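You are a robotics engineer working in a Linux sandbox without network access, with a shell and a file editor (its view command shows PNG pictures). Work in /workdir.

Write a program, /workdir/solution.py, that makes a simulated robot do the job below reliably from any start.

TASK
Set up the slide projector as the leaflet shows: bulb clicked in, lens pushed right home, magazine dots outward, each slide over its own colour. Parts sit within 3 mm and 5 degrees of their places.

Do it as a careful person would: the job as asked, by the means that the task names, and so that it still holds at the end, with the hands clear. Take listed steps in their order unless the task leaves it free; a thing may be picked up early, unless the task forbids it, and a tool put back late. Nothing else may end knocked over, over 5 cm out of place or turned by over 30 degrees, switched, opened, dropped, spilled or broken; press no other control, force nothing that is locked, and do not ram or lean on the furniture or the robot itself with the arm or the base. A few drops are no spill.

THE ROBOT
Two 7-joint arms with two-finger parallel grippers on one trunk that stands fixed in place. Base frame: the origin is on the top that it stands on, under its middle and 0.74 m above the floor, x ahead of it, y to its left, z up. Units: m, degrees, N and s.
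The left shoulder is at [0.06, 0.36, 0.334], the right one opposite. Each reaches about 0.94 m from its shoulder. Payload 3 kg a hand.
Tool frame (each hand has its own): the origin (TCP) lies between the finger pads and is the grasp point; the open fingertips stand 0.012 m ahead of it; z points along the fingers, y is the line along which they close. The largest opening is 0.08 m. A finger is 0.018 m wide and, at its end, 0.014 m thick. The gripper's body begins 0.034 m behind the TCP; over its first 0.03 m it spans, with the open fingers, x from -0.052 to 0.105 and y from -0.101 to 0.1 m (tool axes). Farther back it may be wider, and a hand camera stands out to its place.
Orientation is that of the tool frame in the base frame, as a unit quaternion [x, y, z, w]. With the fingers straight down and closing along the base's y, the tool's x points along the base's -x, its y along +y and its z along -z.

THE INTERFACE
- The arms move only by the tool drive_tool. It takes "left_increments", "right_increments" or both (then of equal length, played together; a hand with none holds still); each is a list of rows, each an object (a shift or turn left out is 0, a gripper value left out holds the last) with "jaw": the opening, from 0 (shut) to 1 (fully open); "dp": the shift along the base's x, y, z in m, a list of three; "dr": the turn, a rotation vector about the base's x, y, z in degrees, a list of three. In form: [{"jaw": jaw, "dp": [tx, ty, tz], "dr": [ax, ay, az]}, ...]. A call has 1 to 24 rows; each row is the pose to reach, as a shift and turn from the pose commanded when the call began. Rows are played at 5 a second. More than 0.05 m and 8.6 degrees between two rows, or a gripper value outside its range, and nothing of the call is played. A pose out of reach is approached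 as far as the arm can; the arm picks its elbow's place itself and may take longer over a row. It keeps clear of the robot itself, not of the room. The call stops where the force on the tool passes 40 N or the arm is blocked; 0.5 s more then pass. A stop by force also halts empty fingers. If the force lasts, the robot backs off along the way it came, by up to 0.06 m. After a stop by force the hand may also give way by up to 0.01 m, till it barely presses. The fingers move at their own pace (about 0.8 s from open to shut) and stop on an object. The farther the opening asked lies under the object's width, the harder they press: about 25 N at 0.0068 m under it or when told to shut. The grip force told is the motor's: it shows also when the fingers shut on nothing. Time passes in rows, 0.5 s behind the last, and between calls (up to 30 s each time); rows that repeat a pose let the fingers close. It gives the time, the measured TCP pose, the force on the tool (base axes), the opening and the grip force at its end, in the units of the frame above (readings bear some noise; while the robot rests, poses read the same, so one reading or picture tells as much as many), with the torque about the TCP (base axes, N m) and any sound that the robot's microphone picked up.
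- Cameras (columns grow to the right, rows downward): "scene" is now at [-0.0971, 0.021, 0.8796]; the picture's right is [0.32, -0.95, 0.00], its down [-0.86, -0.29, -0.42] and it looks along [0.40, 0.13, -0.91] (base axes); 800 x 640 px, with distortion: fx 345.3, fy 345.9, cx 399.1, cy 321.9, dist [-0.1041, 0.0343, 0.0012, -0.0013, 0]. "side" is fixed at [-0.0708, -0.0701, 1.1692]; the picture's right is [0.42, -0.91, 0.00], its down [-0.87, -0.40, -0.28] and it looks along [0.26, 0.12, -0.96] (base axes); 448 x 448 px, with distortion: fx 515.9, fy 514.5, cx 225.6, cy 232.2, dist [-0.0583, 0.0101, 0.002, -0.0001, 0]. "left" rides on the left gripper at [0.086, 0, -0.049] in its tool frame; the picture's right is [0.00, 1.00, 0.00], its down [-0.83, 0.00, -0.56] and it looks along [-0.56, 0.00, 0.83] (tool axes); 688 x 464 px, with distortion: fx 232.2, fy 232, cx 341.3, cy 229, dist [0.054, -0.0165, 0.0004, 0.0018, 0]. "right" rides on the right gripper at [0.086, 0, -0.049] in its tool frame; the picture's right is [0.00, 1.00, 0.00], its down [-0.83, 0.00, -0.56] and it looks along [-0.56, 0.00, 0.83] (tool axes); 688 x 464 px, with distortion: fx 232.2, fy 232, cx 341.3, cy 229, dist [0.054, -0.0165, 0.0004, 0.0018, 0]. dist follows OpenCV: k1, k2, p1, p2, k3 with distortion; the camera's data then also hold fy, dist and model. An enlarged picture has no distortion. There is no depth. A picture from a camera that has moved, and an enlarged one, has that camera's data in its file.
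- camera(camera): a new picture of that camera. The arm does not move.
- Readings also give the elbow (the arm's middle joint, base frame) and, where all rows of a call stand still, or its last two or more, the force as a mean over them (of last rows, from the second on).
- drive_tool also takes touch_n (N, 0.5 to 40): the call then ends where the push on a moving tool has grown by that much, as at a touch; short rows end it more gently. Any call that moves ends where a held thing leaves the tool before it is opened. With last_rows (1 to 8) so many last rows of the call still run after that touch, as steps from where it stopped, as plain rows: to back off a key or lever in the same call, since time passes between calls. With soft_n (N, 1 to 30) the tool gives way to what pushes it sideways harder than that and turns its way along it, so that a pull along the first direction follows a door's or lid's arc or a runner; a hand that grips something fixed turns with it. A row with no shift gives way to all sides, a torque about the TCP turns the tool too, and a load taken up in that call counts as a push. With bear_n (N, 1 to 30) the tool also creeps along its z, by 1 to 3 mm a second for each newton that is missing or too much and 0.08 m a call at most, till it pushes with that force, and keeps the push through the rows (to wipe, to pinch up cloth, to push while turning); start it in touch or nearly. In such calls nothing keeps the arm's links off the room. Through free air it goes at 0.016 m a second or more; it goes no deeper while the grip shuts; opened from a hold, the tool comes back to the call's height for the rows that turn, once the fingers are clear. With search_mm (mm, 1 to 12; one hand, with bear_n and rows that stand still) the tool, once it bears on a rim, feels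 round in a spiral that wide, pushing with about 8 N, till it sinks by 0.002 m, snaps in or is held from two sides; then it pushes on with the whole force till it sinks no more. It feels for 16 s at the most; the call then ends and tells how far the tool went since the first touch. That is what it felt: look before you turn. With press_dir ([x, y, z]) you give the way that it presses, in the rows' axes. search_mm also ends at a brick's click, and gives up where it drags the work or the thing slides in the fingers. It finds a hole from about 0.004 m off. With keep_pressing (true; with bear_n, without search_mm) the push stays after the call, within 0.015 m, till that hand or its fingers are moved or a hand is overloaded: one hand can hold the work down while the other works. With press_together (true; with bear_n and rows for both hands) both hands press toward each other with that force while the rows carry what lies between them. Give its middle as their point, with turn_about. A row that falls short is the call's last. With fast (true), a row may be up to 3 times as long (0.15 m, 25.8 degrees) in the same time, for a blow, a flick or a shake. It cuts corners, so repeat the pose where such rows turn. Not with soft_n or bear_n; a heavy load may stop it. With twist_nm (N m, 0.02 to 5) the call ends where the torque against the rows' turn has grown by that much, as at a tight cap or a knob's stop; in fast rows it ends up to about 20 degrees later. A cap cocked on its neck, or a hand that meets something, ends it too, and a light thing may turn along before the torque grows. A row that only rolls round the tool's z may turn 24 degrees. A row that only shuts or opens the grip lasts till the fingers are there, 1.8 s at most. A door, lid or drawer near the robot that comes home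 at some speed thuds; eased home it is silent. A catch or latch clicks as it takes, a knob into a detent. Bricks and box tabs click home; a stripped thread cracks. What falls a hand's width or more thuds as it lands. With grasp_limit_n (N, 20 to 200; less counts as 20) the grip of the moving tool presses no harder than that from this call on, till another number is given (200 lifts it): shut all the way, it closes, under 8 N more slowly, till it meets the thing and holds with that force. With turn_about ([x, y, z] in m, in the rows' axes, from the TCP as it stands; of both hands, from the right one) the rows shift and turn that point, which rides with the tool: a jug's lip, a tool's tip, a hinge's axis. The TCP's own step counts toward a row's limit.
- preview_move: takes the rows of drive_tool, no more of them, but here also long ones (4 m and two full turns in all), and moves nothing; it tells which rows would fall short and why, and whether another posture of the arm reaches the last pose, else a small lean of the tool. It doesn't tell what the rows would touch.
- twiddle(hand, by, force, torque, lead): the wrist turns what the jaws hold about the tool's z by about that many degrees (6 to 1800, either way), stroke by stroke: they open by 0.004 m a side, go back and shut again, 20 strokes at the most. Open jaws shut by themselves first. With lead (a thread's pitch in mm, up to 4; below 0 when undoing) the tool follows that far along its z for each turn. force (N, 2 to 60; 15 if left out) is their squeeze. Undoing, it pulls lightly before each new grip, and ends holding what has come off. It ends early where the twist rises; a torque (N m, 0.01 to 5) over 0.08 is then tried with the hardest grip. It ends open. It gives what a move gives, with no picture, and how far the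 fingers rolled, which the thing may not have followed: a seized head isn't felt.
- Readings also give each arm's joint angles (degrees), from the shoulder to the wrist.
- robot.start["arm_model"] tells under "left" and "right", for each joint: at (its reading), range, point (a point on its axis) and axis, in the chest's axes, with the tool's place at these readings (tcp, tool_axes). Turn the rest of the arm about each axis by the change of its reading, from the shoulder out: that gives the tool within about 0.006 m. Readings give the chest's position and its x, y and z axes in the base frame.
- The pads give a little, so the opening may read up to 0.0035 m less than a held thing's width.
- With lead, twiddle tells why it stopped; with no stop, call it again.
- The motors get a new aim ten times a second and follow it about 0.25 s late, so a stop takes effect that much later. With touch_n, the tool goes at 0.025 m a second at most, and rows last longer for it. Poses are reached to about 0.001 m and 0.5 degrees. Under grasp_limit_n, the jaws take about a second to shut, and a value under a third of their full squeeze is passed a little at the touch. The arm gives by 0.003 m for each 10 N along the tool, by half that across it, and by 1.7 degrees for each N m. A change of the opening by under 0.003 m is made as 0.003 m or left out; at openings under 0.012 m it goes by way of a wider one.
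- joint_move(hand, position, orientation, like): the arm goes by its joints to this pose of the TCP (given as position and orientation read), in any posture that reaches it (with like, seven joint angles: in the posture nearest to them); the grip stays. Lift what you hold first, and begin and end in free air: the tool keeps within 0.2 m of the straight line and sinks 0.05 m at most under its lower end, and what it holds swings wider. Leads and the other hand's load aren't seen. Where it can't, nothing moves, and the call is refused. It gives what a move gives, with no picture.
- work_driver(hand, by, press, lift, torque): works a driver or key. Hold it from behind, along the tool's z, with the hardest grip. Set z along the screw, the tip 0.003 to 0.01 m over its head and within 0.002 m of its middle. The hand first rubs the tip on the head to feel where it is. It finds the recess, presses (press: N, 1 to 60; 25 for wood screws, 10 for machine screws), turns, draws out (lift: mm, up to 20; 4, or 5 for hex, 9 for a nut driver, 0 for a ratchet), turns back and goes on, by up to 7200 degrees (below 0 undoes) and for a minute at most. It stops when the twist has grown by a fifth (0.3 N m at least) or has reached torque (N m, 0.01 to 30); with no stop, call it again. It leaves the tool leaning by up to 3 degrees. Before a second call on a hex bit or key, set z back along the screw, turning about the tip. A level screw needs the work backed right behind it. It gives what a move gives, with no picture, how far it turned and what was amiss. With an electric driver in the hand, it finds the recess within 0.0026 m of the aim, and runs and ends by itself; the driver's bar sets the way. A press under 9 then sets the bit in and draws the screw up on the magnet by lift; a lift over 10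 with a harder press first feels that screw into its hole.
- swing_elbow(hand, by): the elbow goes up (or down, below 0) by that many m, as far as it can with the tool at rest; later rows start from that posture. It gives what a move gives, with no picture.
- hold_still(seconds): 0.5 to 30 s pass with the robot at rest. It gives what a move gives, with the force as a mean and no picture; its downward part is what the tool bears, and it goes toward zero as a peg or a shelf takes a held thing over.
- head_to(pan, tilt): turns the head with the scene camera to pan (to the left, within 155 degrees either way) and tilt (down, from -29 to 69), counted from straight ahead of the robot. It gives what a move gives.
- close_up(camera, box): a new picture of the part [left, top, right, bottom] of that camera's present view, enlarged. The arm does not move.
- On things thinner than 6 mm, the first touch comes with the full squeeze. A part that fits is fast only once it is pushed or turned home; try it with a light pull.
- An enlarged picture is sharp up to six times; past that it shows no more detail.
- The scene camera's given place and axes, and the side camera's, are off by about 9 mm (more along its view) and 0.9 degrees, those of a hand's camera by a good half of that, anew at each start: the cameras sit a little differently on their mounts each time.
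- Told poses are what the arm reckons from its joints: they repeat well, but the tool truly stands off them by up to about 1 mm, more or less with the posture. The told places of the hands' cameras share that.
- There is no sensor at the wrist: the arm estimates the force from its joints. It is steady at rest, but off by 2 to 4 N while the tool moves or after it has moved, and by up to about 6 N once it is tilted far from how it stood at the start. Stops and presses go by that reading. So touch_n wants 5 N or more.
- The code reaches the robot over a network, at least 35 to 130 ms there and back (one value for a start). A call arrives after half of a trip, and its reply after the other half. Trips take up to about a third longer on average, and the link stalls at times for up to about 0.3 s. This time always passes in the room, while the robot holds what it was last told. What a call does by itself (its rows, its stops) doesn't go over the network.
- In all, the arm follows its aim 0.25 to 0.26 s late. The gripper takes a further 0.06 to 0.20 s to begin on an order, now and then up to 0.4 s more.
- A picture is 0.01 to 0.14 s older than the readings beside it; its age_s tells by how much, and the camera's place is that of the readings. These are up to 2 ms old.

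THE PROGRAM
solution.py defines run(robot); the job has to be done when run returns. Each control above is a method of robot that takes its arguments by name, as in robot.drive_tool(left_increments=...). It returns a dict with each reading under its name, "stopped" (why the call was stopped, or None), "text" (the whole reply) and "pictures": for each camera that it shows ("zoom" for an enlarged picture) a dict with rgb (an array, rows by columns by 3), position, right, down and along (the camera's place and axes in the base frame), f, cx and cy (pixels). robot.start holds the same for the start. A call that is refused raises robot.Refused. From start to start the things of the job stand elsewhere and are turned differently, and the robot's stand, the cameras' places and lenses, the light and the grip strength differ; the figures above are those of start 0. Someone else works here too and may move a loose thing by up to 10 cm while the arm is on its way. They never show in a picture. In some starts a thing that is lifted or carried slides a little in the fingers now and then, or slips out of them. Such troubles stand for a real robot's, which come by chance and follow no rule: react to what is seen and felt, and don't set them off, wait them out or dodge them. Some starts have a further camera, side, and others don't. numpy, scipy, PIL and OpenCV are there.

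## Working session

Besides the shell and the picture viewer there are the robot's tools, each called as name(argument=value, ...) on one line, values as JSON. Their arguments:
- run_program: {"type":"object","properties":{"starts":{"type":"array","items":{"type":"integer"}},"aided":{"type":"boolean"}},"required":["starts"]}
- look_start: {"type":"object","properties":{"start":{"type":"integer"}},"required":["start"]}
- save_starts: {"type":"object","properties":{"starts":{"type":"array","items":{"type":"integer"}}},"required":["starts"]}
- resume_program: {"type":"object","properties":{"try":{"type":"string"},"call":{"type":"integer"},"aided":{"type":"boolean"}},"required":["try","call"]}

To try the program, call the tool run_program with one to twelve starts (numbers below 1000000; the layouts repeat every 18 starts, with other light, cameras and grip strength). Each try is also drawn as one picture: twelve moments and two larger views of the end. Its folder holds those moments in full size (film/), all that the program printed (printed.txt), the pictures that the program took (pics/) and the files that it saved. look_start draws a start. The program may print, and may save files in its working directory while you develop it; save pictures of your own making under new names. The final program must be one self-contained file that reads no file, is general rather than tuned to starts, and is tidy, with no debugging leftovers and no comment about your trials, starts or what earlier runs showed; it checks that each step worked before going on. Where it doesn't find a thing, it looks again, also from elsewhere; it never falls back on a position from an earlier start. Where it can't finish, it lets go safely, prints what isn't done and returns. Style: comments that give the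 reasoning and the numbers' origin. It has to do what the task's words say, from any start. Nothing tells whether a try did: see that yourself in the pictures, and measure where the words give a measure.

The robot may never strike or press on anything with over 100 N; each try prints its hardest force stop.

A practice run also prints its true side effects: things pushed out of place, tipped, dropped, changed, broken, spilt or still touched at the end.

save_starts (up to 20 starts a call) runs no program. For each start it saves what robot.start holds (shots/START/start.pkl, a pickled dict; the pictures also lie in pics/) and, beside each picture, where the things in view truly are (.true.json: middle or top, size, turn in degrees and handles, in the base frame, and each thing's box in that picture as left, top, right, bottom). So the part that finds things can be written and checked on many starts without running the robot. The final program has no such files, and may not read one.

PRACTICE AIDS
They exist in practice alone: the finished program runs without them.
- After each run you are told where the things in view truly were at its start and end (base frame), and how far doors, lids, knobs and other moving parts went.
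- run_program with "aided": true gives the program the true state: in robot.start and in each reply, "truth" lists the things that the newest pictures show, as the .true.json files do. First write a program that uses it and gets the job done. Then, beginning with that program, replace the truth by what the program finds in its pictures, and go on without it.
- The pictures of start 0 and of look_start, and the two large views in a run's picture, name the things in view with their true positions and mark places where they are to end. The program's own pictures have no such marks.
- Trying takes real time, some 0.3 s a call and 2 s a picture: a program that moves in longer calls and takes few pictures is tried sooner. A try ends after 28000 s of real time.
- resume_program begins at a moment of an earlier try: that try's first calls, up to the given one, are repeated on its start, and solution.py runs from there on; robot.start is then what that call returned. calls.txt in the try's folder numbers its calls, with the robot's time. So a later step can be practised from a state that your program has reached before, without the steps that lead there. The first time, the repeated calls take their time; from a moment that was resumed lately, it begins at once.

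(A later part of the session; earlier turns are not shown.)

```bash
mkdir -p /workdir/src; cd /workdir; cat > src/kin.py <<'E'
# ---------------------------------------------------------------- small geometry
def unit(v):
    v = np.asarray(v, float)
    return v / np.linalg.norm(v, axis=-1, keepdims=True)


def pose(p=(0, 0, 0), rot=None):
    """A 4 x 4 pose from a place and a rotation matrix."""
    T = np.eye(4)
    T[:3, 3] = p
    if rot is not None:
        T[:3, :3] = rot
    return T


def turn(axis, degrees):
    """A pose that only turns about x, y or z."""
    return pose(rot=Rotation.from_euler(axis, degrees, degrees=True).as_matrix())


def shift(x=0.0, y=0.0, z=0.0):
    return pose((x, y, z))


def twist(v):
    """The pose for a shift v[:3] and a rotation vector v[3:] (radians)."""
    return pose(v[:3], Rotation.from_rotvec(v[3:]).as_matrix())


def inv(T):
    return pose(-T[:3, :3].T @ T[:3, 3], T[:3, :3].T)


def apply(T, points):
    return np.asarray(points) @ T[:3, :3].T + T[:3, 3]


def apart(A, B):
    """Distance (m) and angle (degrees) between two poses."""
    return (np.linalg.norm(A[:3, 3] - B[:3, 3]),
            np.degrees(Rotation.from_matrix(A[:3, :3].T @ B[:3, :3]).magnitude()))


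def between(A, B, s):
    """The pose at the share s of the straight way from A to B."""
    v = Rotation.from_matrix(B[:3, :3] @ A[:3, :3].T).as_rotvec()
    return pose(A[:3, 3] + s * (B[:3, 3] - A[:3, 3]), Rotation.from_rotvec(s * v).as_matrix() @ A[:3, :3])


def yaw_of(T):
    return np.degrees(np.arctan2(T[1, 0], T[0, 0]))


# ---------------------------------------------------------------- the arms' kinematics
# Link table (a, d, alpha in degrees; Craig's convention), as the axes of arm_model give it.
LINKS = [(0, 0.334, 0), (0, 0, -90), (0, 0.316, 90), (0.0825, 0, 90), (-0.0825, 0.384, -90), (0, 0, 90),
         (0.088, 0, 90)]
TOOL_LENGTH = 0.207  # from the sixth axis to the TCP, along the seventh
ANGLE_ZERO = np.array([0, 0, 0, 0, 0, 180, 0.0])
ANGLE_SIGN = {"right": np.array([1, 1, 1, -1, 1, -1, 1.0]), "left": np.array([-1, 1, -1, -1, -1, -1, -1.0])}
LOW = np.array([-164, -99, -164, 6, -164, -33, -209.0])
HIGH = np.array([164, 99, 164, 174, 164, 179, 119.0])
FOOT = {"left": np.array([0.06, 0.36, 0.0]), "right": np.array([0.06, -0.36, 0.0])}
FLANGE = shift(z=TOOL_LENGTH) @ turn("z", 180)


def link_frames(hand, angles):
    """Frames of the seven links and of the tool, (n, 8, 4, 4), for n rows of joint readings."""
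    q = np.radians(np.atleast_2d(angles) * ANGLE_SIGN[hand] + ANGLE_ZERO)
    out = np.zeros((len(q), 8, 4, 4))
    T = pose(FOOT[hand])
    for i, (a, d, alpha) in enumerate(LINKS):
        c, s = np.cos(q[:, i]), np.sin(q[:, i])
        ca, sa = np.cos(np.radians(alpha)), np.sin(np.radians(alpha))
        A = np.zeros((len(q), 4, 4))
        A[:, 0, 0], A[:, 0, 1], A[:, 0, 3] = c, -s, a
        A[:, 1, 0], A[:, 1, 1], A[:, 1, 2], A[:, 1, 3] = s * ca, c * ca, -sa, -sa * d
        A[:, 2, 0], A[:, 2, 1], A[:, 2, 2], A[:, 2, 3] = s * sa, c * sa, ca, ca * d
        A[:, 3, 3] = 1
        T = out[:, i] = T @ A
    out[:, 7] = T @ FLANGE
    return out


def tool_pose(hand, angles):
    return link_frames(hand, angles)[0, 7]


def postures(hand, T, step=4.0):
    """All joint readings that put the tool at T, in closed form for a grid of the last joint's angle."""
    a7 = np.arange(LOW[6] + 1, HIGH[6], step)
    q7 = np.radians(a7 * ANGLE_SIGN[hand][6])
    F7 = T @ inv(FLANGE)
    z7 = F7[:3, 2]
    x6 = np.outer(np.cos(q7), F7[:3, 0]) - np.outer(np.sin(q7), F7[:3, 1])
    y6 = -z7
    z6 = np.cross(x6, y6)
    w = F7[:3, 3] - LINKS[6][0] * x6 - FOOT[hand] - [0, 0, LINKS[0][1]]  # shoulder to wrist
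    upper, fore, offset = LINKS[2][1], LINKS[4][1], LINKS[3][0]
    l1, l2 = np.hypot(upper, offset), np.hypot(fore, offset)
    reach = np.linalg.norm(w, axis=1)
    with np.errstate(invalid="ignore", divide="ignore"):
        inner = np.arccos((l1 ** 2 + l2 ** 2 - reach ** 2) / (2 * l1 * l2))
        q4 = inner - np.pi - np.arctan2(offset, upper) - np.arctan2(offset, fore)
        # The wrist seen from the shoulder, in the fourth link's plane: along its x and along the forearm.
        wx = -offset + offset * np.cos(q4) + upper * np.sin(q4)
        wy = fore - offset * np.sin(q4) + upper * np.cos(q4)
        u, v = (w * x6).sum(1), w @ y6
        phase, swing = np.arctan2(u, v), np.arccos(wy / np.hypot(u, v))
        found = []
        for branch in (1, -1):
            q6 = (phase + branch * swing + np.pi / 2) % (2 * np.pi) - np.pi / 2
            z5 = np.sin(q6)[:, None] * x6 + np.cos(q6)[:, None] * y6
            x5 = np.cos(q6)[:, None] * x6 - np.sin(q6)[:, None] * y6
            x4 = (w - wy[:, None] * z5) / wx[:, None]
            z4 = np.cross(x4, z5)
            q5 = np.arctan2(-(x5 * z4).sum(1), (x5 * x4).sum(1))
            x3 = np.cos(q4)[:, None] * x4 - np.sin(q4)[:, None] * z5
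            z3 = np.sin(q4)[:, None] * x4 + np.cos(q4)[:, None] * z5
            for side in (1, -1):
                q2 = side * np.arccos(np.clip(z3[:, 2], -1, 1))
                q1 = np.arctan2(side * z3[:, 1], side * z3[:, 0])
                z2 = np.stack([-np.sin(q1), np.cos(q1), 0 * q1], 1)
                q3 = np.arctan2((x3 * z2).sum(1), (x3 * np.cross(z2, z3)).sum(1))
                q = np.degrees(np.stack([q1, q2, q3, q4, q5, q6, q7], 1))
                found.append((q - ANGLE_ZERO) * ANGLE_SIGN[hand])
        found = np.vstack(found)
        return found[((found > LOW) & (found < HIGH)).all(1)]
E
cat > t_kin.py <<'E'
import numpy as np, pickle, time
from scipy.spatial.transform import Rotation
exec(open('src/kin.py').read())
np.set_printoptions(precision=4,suppress=True)
print(tool_pose('right',[70.3,-72.9,-59.1,163.9,-56.3,81.7,-123.9]))
for s in range(8):
    d=pickle.load(open(f'shots/{s}/start.pkl','rb'))
    for h in('left','right'):
        T=pose(d[h+'_position'],Rotation.from_quat(d[h+'_orientation']).as_matrix())
        print(h,apart(T,tool_pose(h,d[h+'_joint angles'])),end=' ')
        t=time.time();P=postures(h,T);t=time.time()-t
        F=link_frames(h,P)[:,7]
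        print(len(P),np.abs(F-T).max(),np.abs(P-d[h+'_joint angles']).max(1).min(),t)
E
python3 t_kin.py
```

```text
[[ 1.      0.0057  0.0031  0.3494]
 [ 0.0057 -1.     -0.0046 -0.3   ]
 [ 0.0031  0.0046 -1.      0.2497]
 [ 0.      0.      0.      1.    ]]
left (np.float64(0.00018048742772318498), np.float64(0.08923715429284847)) 52 9.304855030314785e-16 0.5277415851837173 0.0013058185577392578
right (np.float64(0.0005562136501763207), np.float64(0.11200901619171452)) 37 2.0689690474811442e-15 0.4247641386813895 0.0009500980377197266
left (np.float64(0.0003198648747735604), np.float64(0.09680102916977913)) 49 3.0341351488567506e-15 21.411255060593835 0.0011196136474609375
right (np.float64(0.0007905700628256208), np.float64(0.10766662953120903)) 50 7.691468704162462e-16 9.214352672662617 0.0009658336639404297
left (np.float64(0.0007628335303878343), np.float64(0.1605548816695824)) 52 6.858627391751917e-16 2.564281230848941 0.0012307167053222656
right (np.float64(0.0006538902358247904), np.float64(0.07357172688825342)) 34 1.824330398496091e-15 1.0289122465917053 0.0010173320770263672
left (np.float64(0.0009779190618007948), np.float64(0.11961270472286135)) 53 7.014909533343385e-16 0.11852131879020522 0.0010225772857666016
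right (np.float64(0.00012384146048563624), np.float64(0.08652943480757609)) 39 2.442760521559284e-15 1.4434156738722381 0.0010013580322265625
left (np.float64(0.0001869496239717274), np.float64(0.0920075609906358)) 40 1.3607625425956005e-15 5.509813148904961 0.0012216567993164062
right (np.float64(0.0005689238323419598), np.float64(0.051106955255689326)) 50 2.2900663443268804e-15 11.210240494685667 0.000986337661743164
left (np.float64(0.00045967049252103174), np.float64(0.037899491154417646)) 38 3.568998274912104e-15 2.313775740206516 0.0010190010070800781
right (np.float64(0.0007065251428913207), np.float64(0.06384423922922013)) 52 2.0023045721462296e-15 3.567078628963464 0.0008783340454101562
left (np.float64(0.00022025009772018317), np.float64(0.03799568448606851)) 30 1.6170257897353637e-15 0.5922327378217167 0.0011975765228271484
right (np.float64(0.0006697768964033561), np.float64(0.10607160380275862)) 51 8.453419795048386e-16 3.906546022844104 0.0010194778442382812
left (np.float64(0.0009823960470971638), np.float64(0.1754137658023009)) 50 5.038038142800689e-15 13.101731085428053 0.0010097026824951172
right (np.float64(0.0007091584317726935), np.float64(0.11538983627233636)) 49 1.0634396528124166e-14 13.255352742870965 0.0009479522705078125
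```

```bash
cd /workdir; cat > src/head.py <<'E'
import cv2
import numpy as np
from scipy import ndimage
from scipy.spatial.transform import Rotation


E
cat > x1.py <<'E'
def run(robot):
    s=robot.start
    a0=np.array(s['right_joint angles'])
    T=pose([0.30,-0.55,0.35],(turn('z',150)@turn('y',150))[:3,:3])
    P=postures('right',T)
    like=P[np.argmax(np.minimum(P-LOW,HIGH-P).min(1))]
    print(a0.tolist(),like.tolist())
    r=robot.joint_move(hand='right',position=T[:3,3].tolist(),orientation=Rotation.from_matrix(T[:3,:3]).as_quat().tolist(),like=like.tolist())
    print(r['time'],r['right_joint angles'],r['stopped'])
E
cat src/head.py src/kin.py x1.py > solution.py
```

```text
(no output)
```

run_program(starts=[1], aided=true)

```text
start 1: the program ran to its end; ended at 4 s after 1 calls; force stops 0; side effects: none; picture: runs/005_start1/film.png
truly, at the start (base frame, m): slide projector middle [0.288, 0.007, 0.059], turned -74.0 degrees; condenser lens middle [0.256, 0.244, 0.03], turned -93.0 degrees; heat filter middle [0.254, 0.2, 0.03], turned -93.0 degrees; lamp house cover middle [0.367, 0.328, 0.048], turned -89.0 degrees; projection lens middle [0.357, -0.192, 0.023], turned 94.0 degrees; slide magazine middle [0.385, -0.448, 0.014], turned 116.0 degrees; red slide middle [0.262, -0.343, 0.029], turned -71.0 degrees; white slide middle [0.226, -0.242, 0.029], turned -71.0 degrees; blue slide middle [0.274, -0.377, 0.029], turned -71.0 degrees; yellow slide middle [0.238, -0.276, 0.029], turned -71.0 degrees; green slide middle [0.25, -0.31, 0.029], turned -71.0 degrees; projector bulb middle [0.176, 0.28, 0.014], turned 34.0 degrees; leaflet middle [0.588, -0.028, 0.133], turned -88.0 degrees; lens cradle middle [0.425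, -0.225, 0.008], turned -90.0 degrees; slide rack middle [0.25, -0.31, 0.009], turned -71.0 degrees; glass rack middle [0.255, 0.222, 0.01], turned -93.0 degrees
truly, at the end (base frame, m): slide projector middle [0.288, 0.007, 0.059], turned -74.0 degrees; condenser lens middle [0.256, 0.244, 0.03], turned -93.0 degrees; heat filter middle [0.254, 0.2, 0.03], turned -93.0 degrees; lamp house cover middle [0.367, 0.328, 0.048], turned -89.0 degrees; projection lens middle [0.357, -0.192, 0.023], turned 94.0 degrees; slide magazine middle [0.385, -0.448, 0.014], turned 116.0 degrees; red slide middle [0.262, -0.343, 0.029], turned -71.0 degrees; white slide middle [0.226, -0.242, 0.029], turned -71.0 degrees; blue slide middle [0.274, -0.377, 0.029], turned -71.0 degrees; yellow slide middle [0.238, -0.276, 0.029], turned -71.0 degrees; green slide middle [0.25, -0.31, 0.029], turned -71.0 degrees; projector bulb middle [0.176, 0.28, 0.014], turned 34.0 degrees; leaflet middle [0.588, -0.028, 0.133], turned -88.0 degrees; slide rack middle [0.25, -0.31, 0.009], turned -71.0 degrees; glass rack middle [0.255, 0.222, 0.01], turned -93.0 degrees
[2.2, -11.5, 0.2, 133.4, 0.0, 58.0, 2.4] [41.267308719273124, -58.537149272871396, -59.90396997105616, 134.82060165956005, -30.56314532474268, 111.16617761504692, -144.0]
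4.3 [40.5, -57.2, -59.7, 134.8, -30.0, 110.6, -145.2] None
```

```bash
cd /workdir; ls runs/005_start1/film; cat > t2.py <<'E'
import numpy as np, pickle, glob, cv2
from scipy.spatial.transform import Rotation
exec(open('src/kin.py').read())
d=pickle.load(open('shots/1/start.pkl','rb'))['pictures']['scene']
def proj(P,c,sc=1):
    R=np.array([c['right'],c['down'],c['along']])
    K=np.array([[c['f'],0,c['cx']],[0,c['fy'],c['cy']],[0,0,1]])
    return cv2.projectPoints(((P-c['position'])@R.T).reshape(-1,1,3),np.zeros(3),np.zeros(3),K,np.array(c['dist'],float))[0][:,0]*sc
a0=np.array([2.2, -11.5, 0.2, 133.4, 0.0, 58.0, 2.4]);a1=np.array([40.5, -57.2, -59.7, 134.8, -30.0, 110.6, -145.2])
F=link_frames('right',a0+np.linspace(0,1,30)[:,None]*(a1-a0))
ims=[]
for f in sorted(glob.glob('runs/005_start1/film/*'))[1:10]:
    im=cv2.imread(f); sc=im.shape[1]/800
    for k,col in((7,(0,0,255)),(5,(0,255,0))):
        cv2.polylines(im,[proj(F[:,k,:3,3],d,sc).astype(np.int32)],False,col,1)
    h,w=im.shape[:2]
    ims.append(im[:int(h*.6),w//2:])
print(im.shape)
cv2.imwrite('v/a.png',np.vstack([np.hstack(ims[i:i+3]) for i in(0,3,6)]))
E
python3 t2.py
```

```text
00_0s.png
01_0s.png
02_0s.png
03_0s.png
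04_0s.png
05_0s.png
06_4s.png
07_4s.png
08_4s.png
09_4s.png
10_4s.png
11_4s.png
(400, 640, 3)
```

View /workdir/v/a.png

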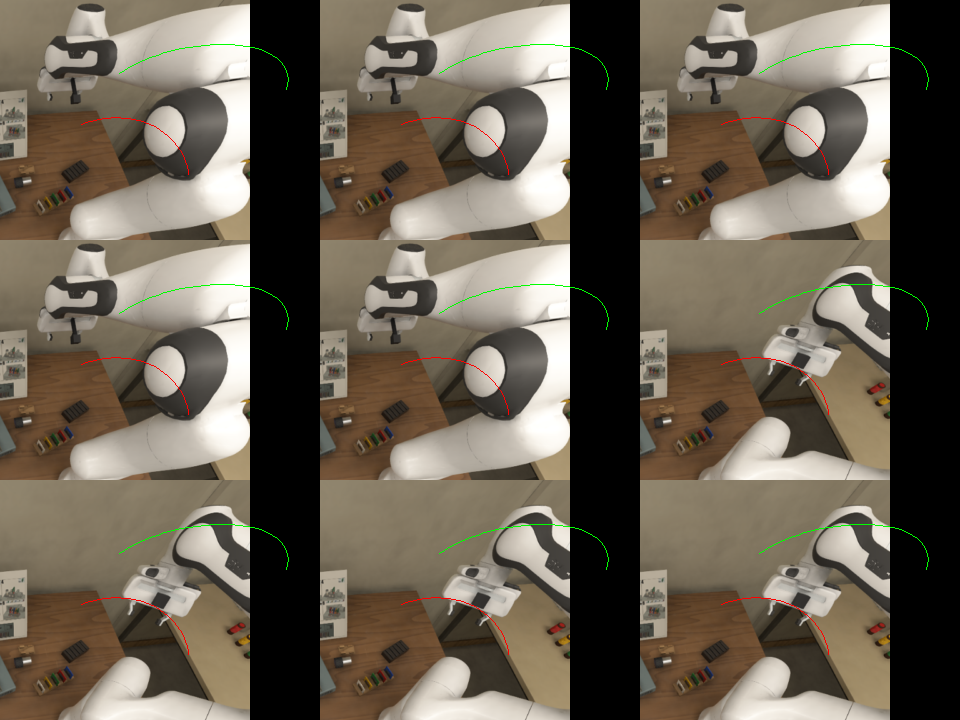

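```bash
cd /workdir; cat > x1.py <<'E'
def go(robot,hand,T,cur):
    P=postures(hand,T)
    F=link_frames(hand,P)
    sc=np.minimum(np.minimum(P-LOW,HIGH-P).min(1),25)-0.05*np.abs(P-cur).max(1)+50*F[:,3,2,3]
    like=P[np.argmax(sc)]
    r=robot.joint_move(hand=hand,position=T[:3,3].tolist(),orientation=Rotation.from_matrix(T[:3,:3]).as_quat().tolist(),like=like.tolist())
    print(np.abs(like-cur).max(),r['time'],r[hand+'_joint angles'],like.round(),r['stopped'],r[hand+'_position'],r[hand+'_orientation'])
    return np.array(r[hand+'_joint angles'])
def run(robot):
    s=robot.start
    a=np.array(s['right_joint angles'])
    al=go(robot,'left',pose([0.45,0.55,0.35],turn('y',180)[:3,:3]),np.array(s['left_joint angles']))
    robot.head_to(pan=0,tilt=40)
    c=robot.camera(camera='scene')['pictures']['scene']
    p=c['position']+0.5*c['along']
    # tool z along picture's left
    z=-c['right']
    for x in (-c['along'],c['down'],-c['down']):
        T=pose(p,np.stack([unit(x),np.cross(z,x),unit(z)],1)); T[:3,:3]=Rotation.from_matrix(T[:3,:3]).as_matrix()
        try:
            a=go(robot,'right',T,a)
        except Exception as e:
            print(e); continue
        robot.hold_still(seconds=0.5)
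        robot.close_up(camera='scene',box=[370,230,600,414])
        robot.close_up(camera='scene',box=[370,270,500,374])
E
cat src/head.py src/kin.py x1.py > solution.py
```

```text
(no output)
```

run_program(starts=[1], aided=true)

```text
start 1: the program ran to its end; ended at 22 s after 15 calls; force stops 0; side effects: none; picture: runs/006_start1/film.png
truly, at the start (base frame, m): slide projector middle [0.288, 0.007, 0.059], turned -74.0 degrees; condenser lens middle [0.256, 0.244, 0.03], turned -93.0 degrees; heat filter middle [0.254, 0.2, 0.03], turned -93.0 degrees; lamp house cover middle [0.367, 0.328, 0.048], turned -89.0 degrees; projection lens middle [0.357, -0.192, 0.023], turned 94.0 degrees; slide magazine middle [0.385, -0.448, 0.014], turned 116.0 degrees; red slide middle [0.262, -0.343, 0.029], turned -71.0 degrees; white slide middle [0.226, -0.242, 0.029], turned -71.0 degrees; blue slide middle [0.274, -0.377, 0.029], turned -71.0 degrees; yellow slide middle [0.238, -0.276, 0.029], turned -71.0 degrees; green slide middle [0.25, -0.31, 0.029], turned -71.0 degrees; projector bulb middle [0.176, 0.28, 0.014], turned 34.0 degrees; leaflet middle [0.588, -0.028, 0.133], turned -88.0 degrees; lens cradle middle [0.425, -0.225, 0.008], turned -90.0 degrees; slide rack middle [0.25, -0.31, 0.009], turned -71.0 degrees; glass rack middle [0.255, 0.222, 0.01], turned -93.0 degrees
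truly, at the end (base frame, m): slide projector middle [0.288, 0.007, 0.059], turned -74.0 degrees; condenser lens middle [0.256, 0.244, 0.03], turned -93.0 degrees; heat filter middle [0.254, 0.2, 0.03], turned -93.0 degrees; lamp house cover middle [0.367, 0.328, 0.048], turned -89.0 degrees; projection lens middle [0.357, -0.192, 0.023], turned 94.0 degrees; slide magazine middle [0.385, -0.448, 0.014], turned 116.0 degrees; red slide middle [0.262, -0.343, 0.029], turned -71.0 degrees; white slide middle [0.226, -0.242, 0.029], turned -71.0 degrees; blue slide middle [0.274, -0.377, 0.029], turned -71.0 degrees; yellow slide middle [0.238, -0.276, 0.029], turned -71.0 degrees; green slide middle [0.25, -0.31, 0.029], turned -71.0 degrees; projector bulb middle [0.176, 0.28, 0.014], turned 34.0 degrees; lamp block middle [0.26, 0.345, 0.01], turned -90.0 degrees
38.3 2.5 [5.0, -23.2, -28.2, 137.2, -11.9, 64.2, -16.1] [  5. -23. -28. 137. -12.  64. -16.] None [0.451, 0.5488, 0.3499] [0.001, 1.0, -0.001, -0.002]
100.51678395954796 7.1 [40.9, -44.2, 0.3, 146.4, 100.8, 50.2, 23.9] [ 41. -44.   0. 146. 101.  50.  24.] None [0.318, 0.0006, 0.5939] [0.241, 0.664, 0.665, -0.242]
87.9 11.2 [27.3, -45.0, 8.9, 146.7, 103.6, 58.7, -63.9] [ 27. -45.  10. 147. 104.  59. -64.] None [0.3179, 0.0004, 0.594] [-0.301, 0.641, 0.64, 0.297]
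164.76613118183533 21.0 [-70.2, 52.0, 117.9, 132.6, -114.5, -22.9, -71.9] [ -63.   74.  119.  149.  -61.    0. -136.] None [0.3179, 0.0007, 0.5934] [-0.641, -0.3, -0.299, 0.641]
```

```bash
cd /workdir; ls runs/006_start1/pics; cat > mont.py <<'E'
import sys,cv2,numpy as np
# mont.py out cols width files...
out,cols,w=sys.argv[1],int(sys.argv[2]),int(sys.argv[3])
ims=[]
for f in sys.argv[4:]:
    im=cv2.imread(f); im=cv2.resize(im,(w,int(im.shape[0]*w/im.shape[1])),interpolation=cv2.INTER_AREA)
    cv2.putText(im,f.split('/')[-1][:-4],(4,16),0,0.5,(0,255,255),1); ims.append(im)
h=max(i.shape[0] for i in ims)
ims=[np.vstack([i,np.zeros((h-i.shape[0],w,3),np.uint8)]) for i in ims]
while len(ims)%cols: ims.append(np.zeros_like(ims[0]))
cv2.imwrite(out,np.vstack([np.hstack(ims[i:i+cols]) for i in range(0,len(ims),cols)]))
E
cat > t3.py <<'E'
import numpy as np, json, cv2
from scipy.spatial.transform import Rotation
exec(open('src/kin.py').read())
ims=[]
for n,p,q,ax in (('006',[0.318, 0.0006, 0.5939],[0.241, 0.664, 0.665, -0.242],1),('010',[0.3179, 0.0004, 0.594],[-0.301, 0.641, 0.64, 0.297],0)):
    c=json.load(open(f'runs/006_start1/pics/{n}_zoom.json')); im=cv2.imread(f'runs/006_start1/pics/{n}_zoom.png')
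    T=pose(p,Rotation.from_quat(q).as_matrix())
    R=np.array([c['right'],c['down'],c['along']])
    s=0.0004
    zz,uu=np.meshgrid(np.arange(0.03,-0.27,-s),np.arange(-0.13,0.13,s))
    P=np.zeros(zz.shape+(3,));P[...,2]=zz;P[...,ax]=uu
    X=(apply(T,P)-c['position'])@R.T
    o=cv2.remap(im,(X[...,0]/X[...,2]*c['f']+c['cx']).astype('f4'),(X[...,1]/X[...,2]*c['f']+c['cy']).astype('f4'),cv2.INTER_CUBIC)
    for z in np.arange(0.02,-0.27,-0.02):
        x=int((0.03-z)/s); cv2.line(o,(x,0),(x,650),(0,160,0),1); cv2.putText(o,'%d'%round(z*1000),(x,12),0,0.4,(0,255,255))
    for u in np.arange(-0.12,0.13,0.02):
        y=int((u+0.13)/s); cv2.line(o,(0,y),(750,y),(0,160,0),1); cv2.putText(o,'%d'%round(u*1000),(0,y),0,0.4,(0,255,255))
    ims.append(o)
cv2.imwrite('v/a.png',np.hstack(ims))
E
python3 t3.py
```

```text
000_left.json
000_left.png
000_right.json
000_right.png
000_scene.json
000_scene.png
000_side.json
000_side.png
003_scene.json
003_scene.png
006_zoom.json
006_zoom.png
007_zoom.json
007_zoom.png
011_zoom.json
011_zoom.png
012_zoom.json
012_zoom.png
016_zoom.json
016_zoom.png
017_zoom.json
017_zoom.pngTraceback (most recent call last):
  File "/workdir/t3.py", line 6, in <module>
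    c=json.load(open(f'runs/006_start1/pics/{n}_zoom.json')); im=cv2.imread(f'runs/006_start1/pics/{n}_zoom.png')
                ~~~~^^^^^^^^^^^^^^^^^^^^^^^^^^^^^^^^^^^^^^^
FileNotFoundError: [Errno 2] No such file or directory: 'runs/006_start1/pics/010_zoom.json'
```

View /workdir/v/a.png

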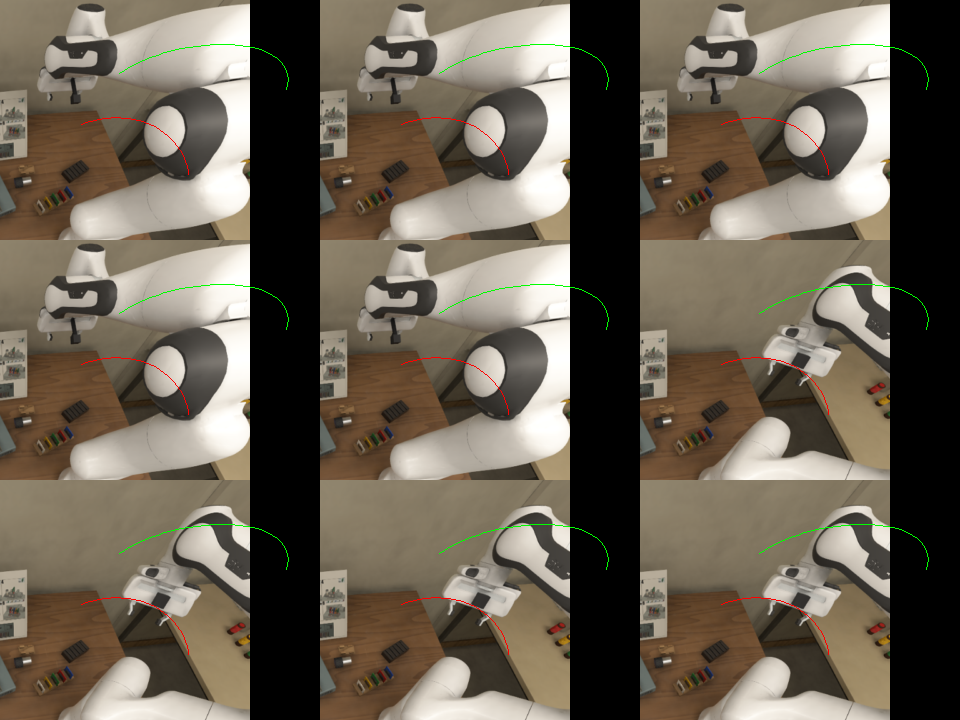

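```bash
cd /workdir; sed -i "s/'010'/'011'/" t3.py; python3 t3.py
```

```text
(no output)
```

View /workdir/v/a.png

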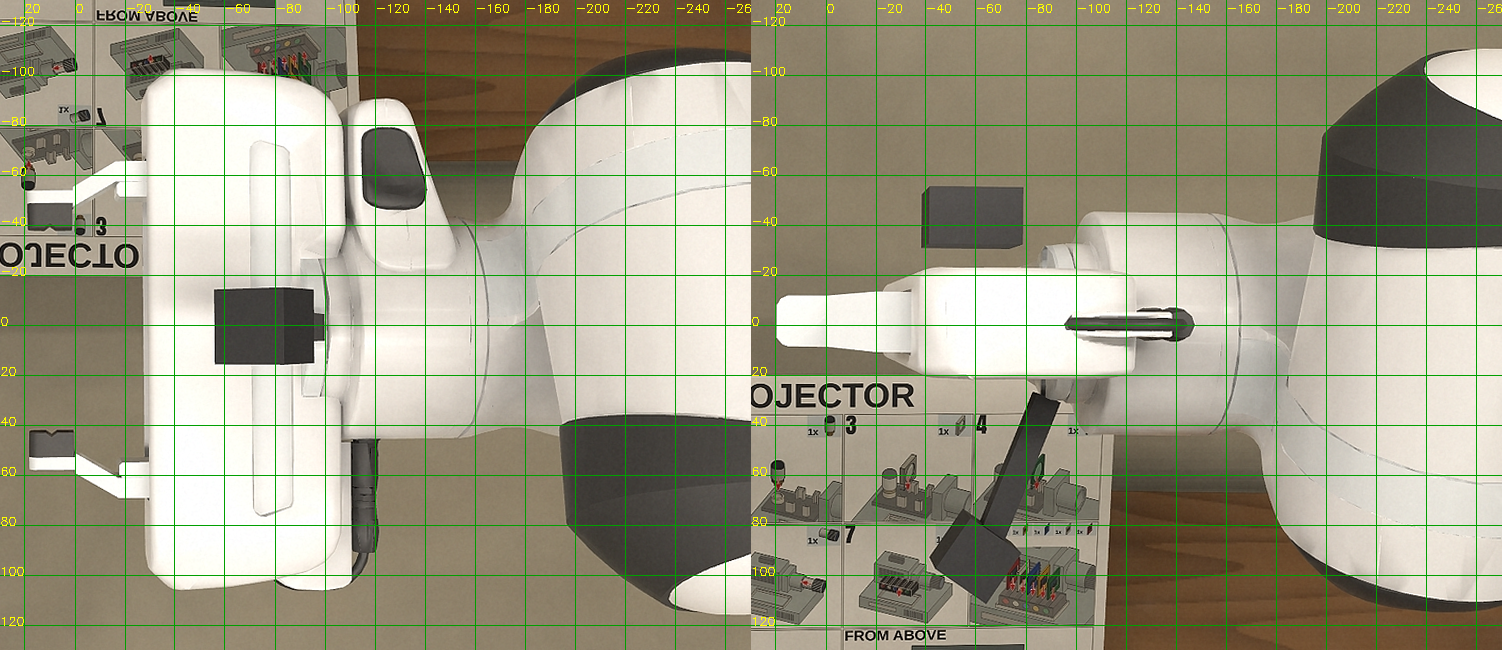

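```bash
cd /workdir; cat > src/room.py <<'E'


# ---------------------------------------------------------------- what may collide
def box(x0, x1, y0, y1, z0, z1):
    """A box from its limits in mm, as (pose, half sizes in m)."""
    low, high = np.array([x0, y0, z0]) / 1000, np.array([x1, y1, z1]) / 1000
    return pose((low + high) / 2), np.abs(high - low) / 2


def placed(T, boxes):
    return [(T @ B, half) for B, half in boxes]


def stacked(boxes):
    return np.array([B for B, _ in boxes]), np.array([half for _, half in boxes])


def chain(*balls):
    """Balls (x, y, z, radius in mm) strung 35 mm apart at most along the given ones."""
    balls = np.array(balls, float)
    out = [balls[:1]]
    for a, b in zip(balls, balls[1:]):
        n = int(np.ceil(np.linalg.norm(b[:3] - a[:3]) / 35))
        out.append(a + np.arange(1, n + 1)[:, None] / n * (b - a))
    return np.vstack(out) / 1000


# The arm's hull, link by link in the frames of link_frames, measured in pictures of the arm.
LINK_BALLS = [chain((0, 0, -170, 58), (0, -25, -85, 60), (0, -72, 0, 60)),
              chain((0, 0, 72, 60), (0, -85, 25, 60), (0, -170, 0, 58)),
              chain((0, 0, -115, 58), (10, 10, -60, 60), (82, 55, 0, 58)),
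              chain((0, 0, 55, 58), (-72, 60, 10, 60), (-82, 110, 0, 58)),
              chain((0, 0, -245, 58), (0, 12, -195, 58), (0, 72, -130, 36), (0, 88, -60, 36), (0, 76, 0, 54)),
              chain((0, 0, 5, 54), (88, 28, 0, 54), (88, -15, 0, 48)),
              chain((0, 0, 72, 47))]
BALLS = np.vstack(LINK_BALLS)
BALL_LINK = np.concatenate([np.full(len(b), i) for i, b in enumerate(LINK_BALLS)])
FOOT_BALLS = np.vstack([chain((0, 0, 110, 62), (0, 0, 50, 72), (-90, 0, 50, 66)),
                        chain((35, 50, 5, 34), (-100, 65, 5, 34)), chain((35, -50, 5, 34), (-100, -65, 5, 34))])
POLE_BALLS = np.vstack([chain((0, 0, 0, 62)), chain((0, 0, 30, 32), (0, 0, 330, 32), (-100, 0, 330, 32)),
                        chain((-130, 0, 0, 35), (-130, 0, 950, 35))])
# Body, rear block, camera, its bracket and the wrist's handle, in the tool frame.
HAND_BOXES = [box(-22, 22, -102, 102, -112, -34), box(-53, -22, -46, 46, -86, -44), box(72, 106, -15, 15, -82, -41),
              box(22, 80, -8, 8, -102, -64), box(-30, 30, -95, 95, -148, -112)]


def finger_boxes(width):
    """Pad and shank of both fingers at this opening (m); the shank bends outward behind the pad."""
    w = width * 500
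    return [box(-x, x, s * (w + y0), s * (w + y1), z0, z1) for s in (1, -1)
            for x, y0, y1, z0, z1 in ((9.5, 0, 14.5, -6, 12), (10.5, 8, 20, -15, -6), (11, 10, 27, -34, -15))]


def arm_balls(frames):
    """Centres of the hull's balls, (n, balls, 3)."""
    F = frames[:, BALL_LINK]
    return np.einsum("nbij,bj->nbi", F[..., :3, :3], BALLS[:, :3]) + F[..., :3, 3]


def ball_gap(centres, radii, others):
    """Least gap between moving balls (n, b, 3) and balls (x, y, z, r), which are fixed or move too."""
    others = np.broadcast_to(others, (len(centres),) + others.shape[-2:])
    d2 = ((centres ** 2).sum(-1)[:, :, None] + (others[..., :3] ** 2).sum(-1)[:, None]
          - 2 * centres @ others[..., :3].transpose(0, 2, 1))
    return (np.sqrt(np.maximum(d2, 0)) - radii[:, None] - others[:, None, :, 3]).min((1, 2))


def ball_box_gap(centres, radii, frames, halves):
    """Least gap between balls (n or 1, b, 3) and boxes (n or 1, k, 4, 4)."""
    local = (centres[:, None] - frames[:, :, None, :3, 3]) @ frames[:, :, :3, :3]
    out = np.abs(local) - halves[:, None]
    depth = np.minimum(np.maximum(np.maximum(out[..., 0], out[..., 1]), out[..., 2]), 0)
    out = np.maximum(out, 0)
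    return (np.sqrt(np.einsum("nkbi,nkbi->nkb", out, out)) + depth - radii).min((1, 2))


def box_gap(moving, moving_halves, fixed, fixed_halves, enough=0.06):
    """Least gap between moving boxes (n, k, 4, 4) and fixed ones, by separating axes, told up to `enough`."""
    offset = np.einsum("mji,nkmj->nkmi", fixed[:, :3, :3], moving[:, :, None, :3, 3] - fixed[:, :3, 3])
    rough = (np.linalg.norm(np.maximum(np.abs(offset) - fixed_halves, 0), axis=-1)
             - np.linalg.norm(moving_halves, axis=1)[:, None])
    n, k, m = np.nonzero(rough < enough)
    gap = np.full(len(moving), enough)
    if len(n):
        t, a, b = offset[n, k, m], fixed_halves[m], moving_halves[k]
        C = fixed[m, :3, :3].transpose(0, 2, 1) @ moving[n, k, :3, :3]
        A = np.abs(C)
        best = np.maximum((np.abs(t) - a - np.einsum("pij,pj->pi", A, b)).max(1),
                          (np.abs(np.einsum("pi,pij->pj", t, C)) - b - np.einsum("pi,pij->pj", a, A)).max(1))
        i1, i2 = [1, 2, 0], [2, 0, 1]
        across = (np.abs(t[:, i2, None] * C[:, i1] - t[:, i1, None] * C[:, i2])
                  - a[:, i1, None] * A[:, i2] - a[:, i2, None] * A[:, i1]
                  - b[:, None, i1] * A[:, :, i2] - b[:, None, i2] * A[:, :, i1])
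        length = np.sqrt(np.maximum(1 - C ** 2, 1e-9))
        best = np.maximum(best, np.where(length > 0.1, across / length, -1).max((1, 2)))
        np.minimum.at(gap, n, best)
    return gap


TABLE = [box(-600, 1400, -1500, 1500, -200, 0)]


class Space:
    """The room, the robot's frame and the resting arm, as one moving arm meets them."""

    def __init__(self, hand, boxes, other_angles, width, load=()):
        self.hand = hand
        other = "left" if hand == "right" else "right"
        self.room = stacked(TABLE + list(boxes))
        self.tool = stacked(HAND_BOXES + finger_boxes(width) + list(load))
        frames = link_frames(other, other_angles)
        self.frame = np.vstack([POLE_BALLS] + [FOOT_BALLS + np.append(foot, 0) for foot in FOOT.values()])
        self.other = np.column_stack([arm_balls(frames)[0], BALLS[:, 3]])
        self.other_tool = stacked(placed(frames[0, 7], HAND_BOXES + finger_boxes(0.08)))

    def tool_gap(self, tools):
        """Gap between the hand with its load and the room, for tool poses (n, 4, 4)."""
        return box_gap(tools[:, None] @ self.tool[0], self.tool[1], *self.room)

    def link_gaps(self, angles):
        """Gap of the links to the room, and of the arm and hand to the robot itself."""
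        frames = link_frames(self.hand, angles)
        centres, radii = arm_balls(frames), BALLS[:, 3]
        tool = frames[:, 7, None] @ self.tool[0]
        far, near, wrist = BALL_LINK >= 2, BALL_LINK <= 1, BALL_LINK >= 5
        room = ball_box_gap(centres[:, far], radii[far], self.room[0][None], self.room[1])
        fixed = np.vstack([self.frame, self.other])
        own = np.concatenate([centres, np.broadcast_to(radii[:, None], centres.shape[:2] + (1,))], -1)
        outer = BALL_LINK == 4
        outer[np.argmax(outer):np.argmax(outer) + 3] = False  # the forearm's root always lies near the upper arm
        inner = BALL_LINK <= 3
        robot = np.min([ball_gap(centres[:, far], radii[far], fixed),
                        ball_gap(centres[:, wrist | outer], radii[wrist | outer], own[:, near]),
                        ball_box_gap(centres[:, far], radii[far], self.other_tool[0][None], self.other_tool[1]),
                        ball_box_gap(fixed[None, :, :3], fixed[:, 3], tool, self.tool[1]),
                        ball_box_gap(centres[:, inner], radii[inner], tool, self.tool[1]),
                        # The hand's corner may come near the forearm beside it; the joints' ranges allow for that.
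                        ball_box_gap(centres[:, BALL_LINK == 4], radii[BALL_LINK == 4], tool, self.tool[1]) + 0.015,
                        box_gap(tool, self.tool[1], *self.other_tool)], 0)
        return room, robot

    def gaps(self, angles):
        room, robot = self.link_gaps(angles)
        return np.minimum(room, self.tool_gap(link_frames(self.hand, angles)[:, 7])), robot


def joint_line(a, b, step=3.0):
    n = max(2, int(np.ceil(np.abs(b - a).max() / step)) + 1)
    return a + np.linspace(0, 1, n)[:, None] * (b - a)


def route(space, start, goal, room_gap=0.03, robot_gap=0.025):
    """Corners of a way in joint space that keeps these gaps (less only near an end that has less), or None."""
    ends = np.array([start, goal])
    end_gaps = np.array(space.gaps(ends))

    def free(a, b):
        line = joint_line(a, b)
        # From each end's own gap, the demand grows by 1 mm for each degree travelled.
        away = np.abs(line[:, None] - ends).max(-1) * 0.001
        need = np.minimum((end_gaps[:, None] - 0.002 + away * 0.6).min(-1), np.array([[room_gap], [robot_gap]]))
        if (np.array(space.gaps(line[::-4])) < need[:, ::-4]).any():
            return False
        return (np.array(space.gaps(line)) >= need).all()

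    if free(start, goal):
        return [goal]
    rng = np.random.default_rng(0)
    trees = [([start], [-1]), ([goal], [-1])]
    for attempt in range(1200):
        (nodes, parents), (far_nodes, _) = trees[attempt % 2], trees[1 - attempt % 2]
        # Draw near the straight way first, then ever wider.
        aim = start + rng.random() * (goal - start) + rng.normal(size=7) * (20 + attempt * 0.15)
        aim = np.clip(aim, LOW + 4, HIGH - 4)
        i = int(np.argmin(np.linalg.norm(np.array(nodes) - aim, axis=1)))
        new = nodes[i] + (aim - nodes[i]) * min(1, 35 / np.abs(aim - nodes[i]).max())
        if not free(nodes[i], new):
            continue
        nodes.append(new)
        parents.append(i)
        j = int(np.argmin(np.linalg.norm(np.array(far_nodes) - new, axis=1)))
        if free(new, far_nodes[j]):
            halves = []
            for (nodes, parents), i in zip(trees, (-1, j) if attempt % 2 == 0 else (j, -1)):
                halves.append([nodes[i]])
                while parents[i] >= 0:
                    i = parents[i]
                    halves[-1].append(nodes[i])
            way, corners, i = halves[0][::-1] + halves[1], [], 0
            while i < len(way) - 1:
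                i = next(j for j in range(len(way) - 1, i, -1) if j == i + 1 or free(way[i], way[j]))
                corners.append(way[i])
            return corners
    return None
E
cat > t4.py <<'E'
import numpy as np, pickle, glob, cv2, time
from scipy.spatial.transform import Rotation
exec(open('src/kin.py').read()); exec(open('src/room.py').read())
ims=[]
for s in (4,13):
    D=pickle.load(open(f'shots/{s}/start.pkl','rb'));c=D['pictures']['scene']
    R=np.array([c['right'],c['down'],c['along']])
    K=np.array([[c['f'],0,c['cx']],[0,c['fy'],c['cy']],[0,0,1]])
    im=c['rgb'][...,::-1].copy()
    B=[POLE_BALLS]+[FOOT_BALLS+np.append(f,0) for f in FOOT.values()]
    for h in FOOT: B.append(np.column_stack([arm_balls(link_frames(h,D[h+'_joint angles']))[0],BALLS[:,3]]))
    B=np.vstack(B); X=(B[:,:3]-c['position'])@R.T
    uv=cv2.projectPoints(X.reshape(-1,1,3),np.zeros(3),np.zeros(3),K,np.array(c['dist'],float))[0][:,0]
    m=np.zeros(im.shape[:2],np.uint8)
    for x,b in zip(X,B):
        if x[2]<0.1: continue
        n=unit(x);u=unit(np.cross(n,[0,1,0]));v=np.cross(n,u);t=np.linspace(0,6.28,24)[:,None]
        P=x+b[3]*(np.cos(t)*u+np.sin(t)*v)
        if (P[:,2]<0.05).any() or np.abs(P[:,:2]/P[:,2:]).max()>1.9: continue
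        uv=cv2.projectPoints(P.reshape(-1,1,3),np.zeros(3),np.zeros(3),K,np.array(c['dist'],float))[0][:,0]
        cv2.fillPoly(m,[uv.astype(np.int32)],255)
    im[cv2.morphologyEx(m,cv2.MORPH_GRADIENT,np.ones((2,2)))>0]=(0,0,255)
    ims.append(im)
    sp=Space('left',[box(200,300,0,100,0,100)]*25,D['right_joint angles'],0.08)
    A=np.array(D['left_joint angles'])+np.zeros((50,7))
    t=time.time();g=sp.gaps(A);print(time.time()-t,g[0][0],g[1][0])
cv2.imwrite('v/a.png',np.hstack(ims))
E
python3 t4.py
```

```text
0.02595067024230957 0.06 0.0316213105382357
0.02430558204650879 0.06 0.02356920598758954
```

View /workdir/v/a.png

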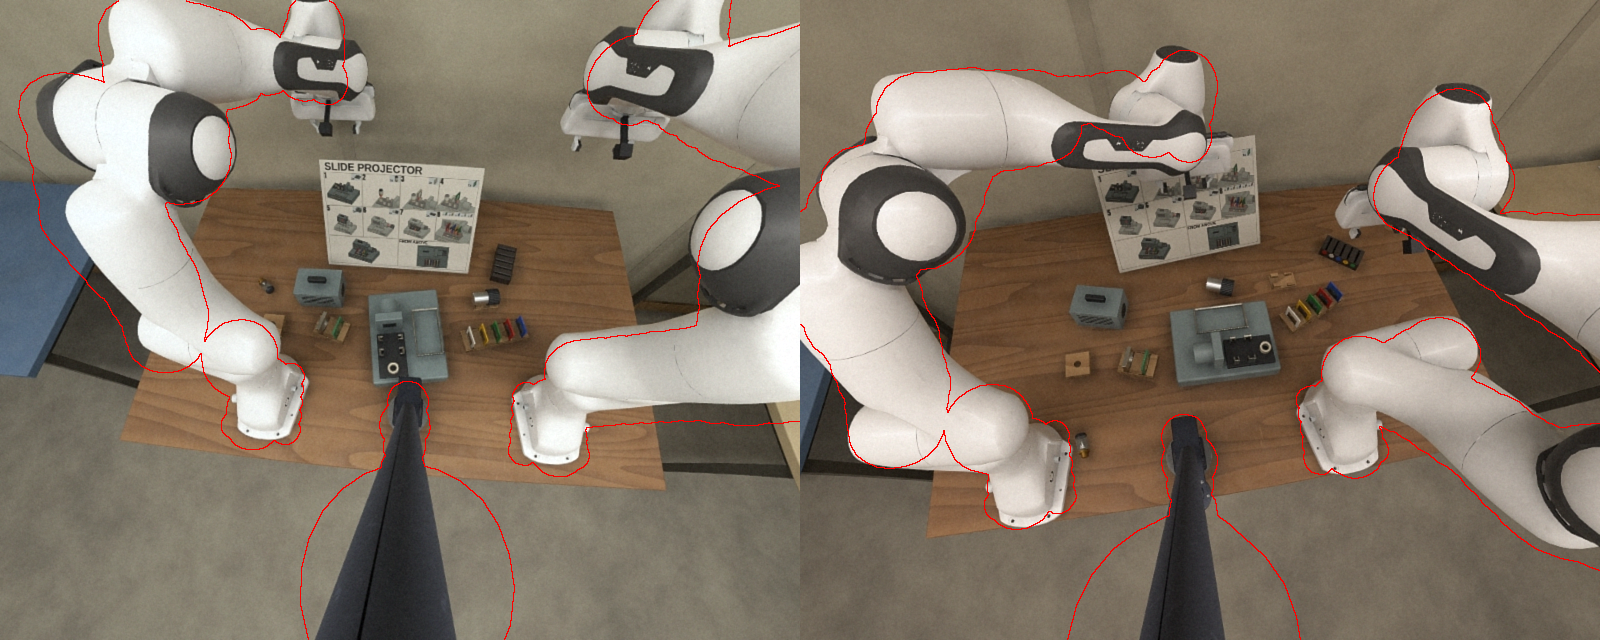

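```bash
cd /workdir; cat > x2.py <<'E'

CAMERA = pose((0.086, 0, -0.049), np.array([[0, 1, 0], [-0.8274, 0, -0.5616], [-0.5616, 0, 0.8274]]).T)
import pickle
class Ex:
    def __init__(s,robot):
        s.r=robot; s.read=dict(robot.start); s.boxes=[]; s.log=[]
        s.truth={t['name']:t for t in robot.start['truth']}
        for t in s.truth.values():
            T=pose(t['centre'])@turn('z',t['yaw'])
            h=np.array(t['size'])/2
            if t['tilt']>45: h=np.array([.03,.03,.015])
            s.boxes.append((T,h))
    def call(s,name,**k):
        r=getattr(s.r,name)(**k); s.read.update(r); return r
    def a(s,h): return np.array(s.read[h+'_joint angles'])
    def space(s,h): return Space(h,s.boxes,s.a('left' if h=='right' else 'right'),s.read[h+'_width'])
    def travel(s,h,goal):
        way=route(s.space(h),s.a(h),goal)
        if way is None: print('no route'); return False
        for c in way:
            a=s.a(h); n=int(np.ceil(np.abs(c-a).max()/70))
            for i in range(1,n+1):
                like=a+(c-a)*i/n; T=tool_pose(h,like); t=s.read['time']; b=s.a(h)
                try:
                    s.call('joint_move',hand=h,position=T[:3,3].tolist(),orientation=Rotation.from_matrix(T[:3,:3]).as_quat().tolist(),like=like.tolist())
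                except s.r.Refused as e:
                    print('refused',e,like.round()); return False
                off=np.abs(s.a(h)-like).max()
                if off>3 or s.read['stopped']: print('jm %.0f %.1fs off %.1f'%(np.abs(like-b).max(),s.read['time']-t,off),like.round(),s.a(h),s.read['stopped'])
        return True
    def look(s,h,p,az,el,dist,tag,span=0.16,rolls=range(-180,180,30)):
        # camera at azimuth az, elevation el from the point p
        d=-np.array([np.cos(np.radians(el))*np.cos(np.radians(az)),np.cos(np.radians(el))*np.sin(np.radians(az)),np.sin(np.radians(el))])
        sp=s.space(h); best=None
        for roll in rolls:
            T=pose(np.array(p)-dist*d)@turn('z',az)@turn('y',-90-el)@turn('z',roll)@turn('y',20)@shift(-0.086,0,0.049)
            if sp.tool_gap(T[None])[0]<0.025: continue
            P=postures(h,T,8)
            if not len(P): continue
            g=sp.link_gaps(P)
            sc=np.minimum(np.minimum(P-LOW,HIGH-P).min(1),15)*4-np.abs(P-s.a(h)).max(1)*0.3-abs(roll)*0.2
            sc[(g[0]<0.04)|(g[1]<0.025)]=-1e9
            i=np.argmax(sc)
            if sc[i]>-1e8 and (best is None or sc[i]>best[0]): best=(sc[i],P[i])
        if best is None: print('no view',tag,az,el); return
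        if not s.travel(h,best[1]): return
        s.call('hold_still',seconds=1.0)
        s.shot(h,p,span,tag)
    def shot(s,h,p,span,tag):
        T=pose(s.read[h+'_position'],Rotation.from_quat(s.read[h+'_orientation']).as_matrix())
        X=apply(inv(T@CAMERA),p); u,v=X[:2]/X[2]*232+[341,229]; w=max(58,span/2/X[2]*232)
        b=[max(0,u-w),max(0,v-w*0.674),min(688,u+w),min(464,v+w*0.674)]
        c=s.r.close_up(camera=h,box=[int(x) for x in b])['pictures']['zoom']
        s.log.append(dict(tag=tag,hand=h,pic=c,tool=T,angles=s.a(h),width=s.read[h+'_width']))
def run(robot):
    e=Ex(robot); t=e.truth
    e.look('left',[0.45,0.55,0.1],0,90,0.3,'park')
    P=pose(t['slide projector']['centre'][:2]+[0])@turn('z',t['slide projector']['yaw'])
    y=t['slide projector']['yaw']
    e.shot('right',apply(pose(e.read['right_position']),[0,0,0]),0.13,'fingers')
    e.look('right',apply(P,[0,0,.05]),0,90,0.26,'proj',0.40)
    for az in range(0,360,45):
        e.look('right',apply(P,[0,0,.05]),y+az,50,0.27,'proj',0.36)
    for az,el in ((0,90),(-90,45),(180,45),(90,55),(-135,60)):
        e.look('right',apply(P,[-0.045,0.04,.055]),y+az,el,0.17,'deck',0.15)
    for az,el in ((0,30),(-45,35),(-90,40)):
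        e.look('right',apply(P,[0.06,0.04,.08]),y+az,el,0.18,'barrel',0.14)
    for n,h,span in (('slide magazine','right',.17),('slide rack','right',.24),('projection lens','right',.13),('lens cradle','right',.12),('lamp house cover','left',.22),('glass rack','left',.15),('projector bulb','left',.1)):
        c=t[n]['centre']
        if h=='left' and n=='lamp house cover': e.look('right',[0.45,-0.55,0.1],0,90,0.3,'park')
        for az,el in ((0,90),(0,45),(90,45),(180,45),(270,45)):
            e.look(h,c,t[n]['yaw']+az,el,0.2 if span>.2 else 0.17,n.split()[-1]+n[0],span)
    e.look('left',[0,0,0.2],20,10,0.35,'pole',0.8)
    e.look('left',[0,0,0.2],80,30,0.3,'pole',0.8)
    e.look('left',[0.06,-0.36,0.05],60,40,0.35,'foot',0.5)
    pickle.dump(e.log,open('survey1.pkl','wb'))
E
cat src/head.py src/kin.py src/room.py x2.py > solution.py
```

```text
(no output)
```

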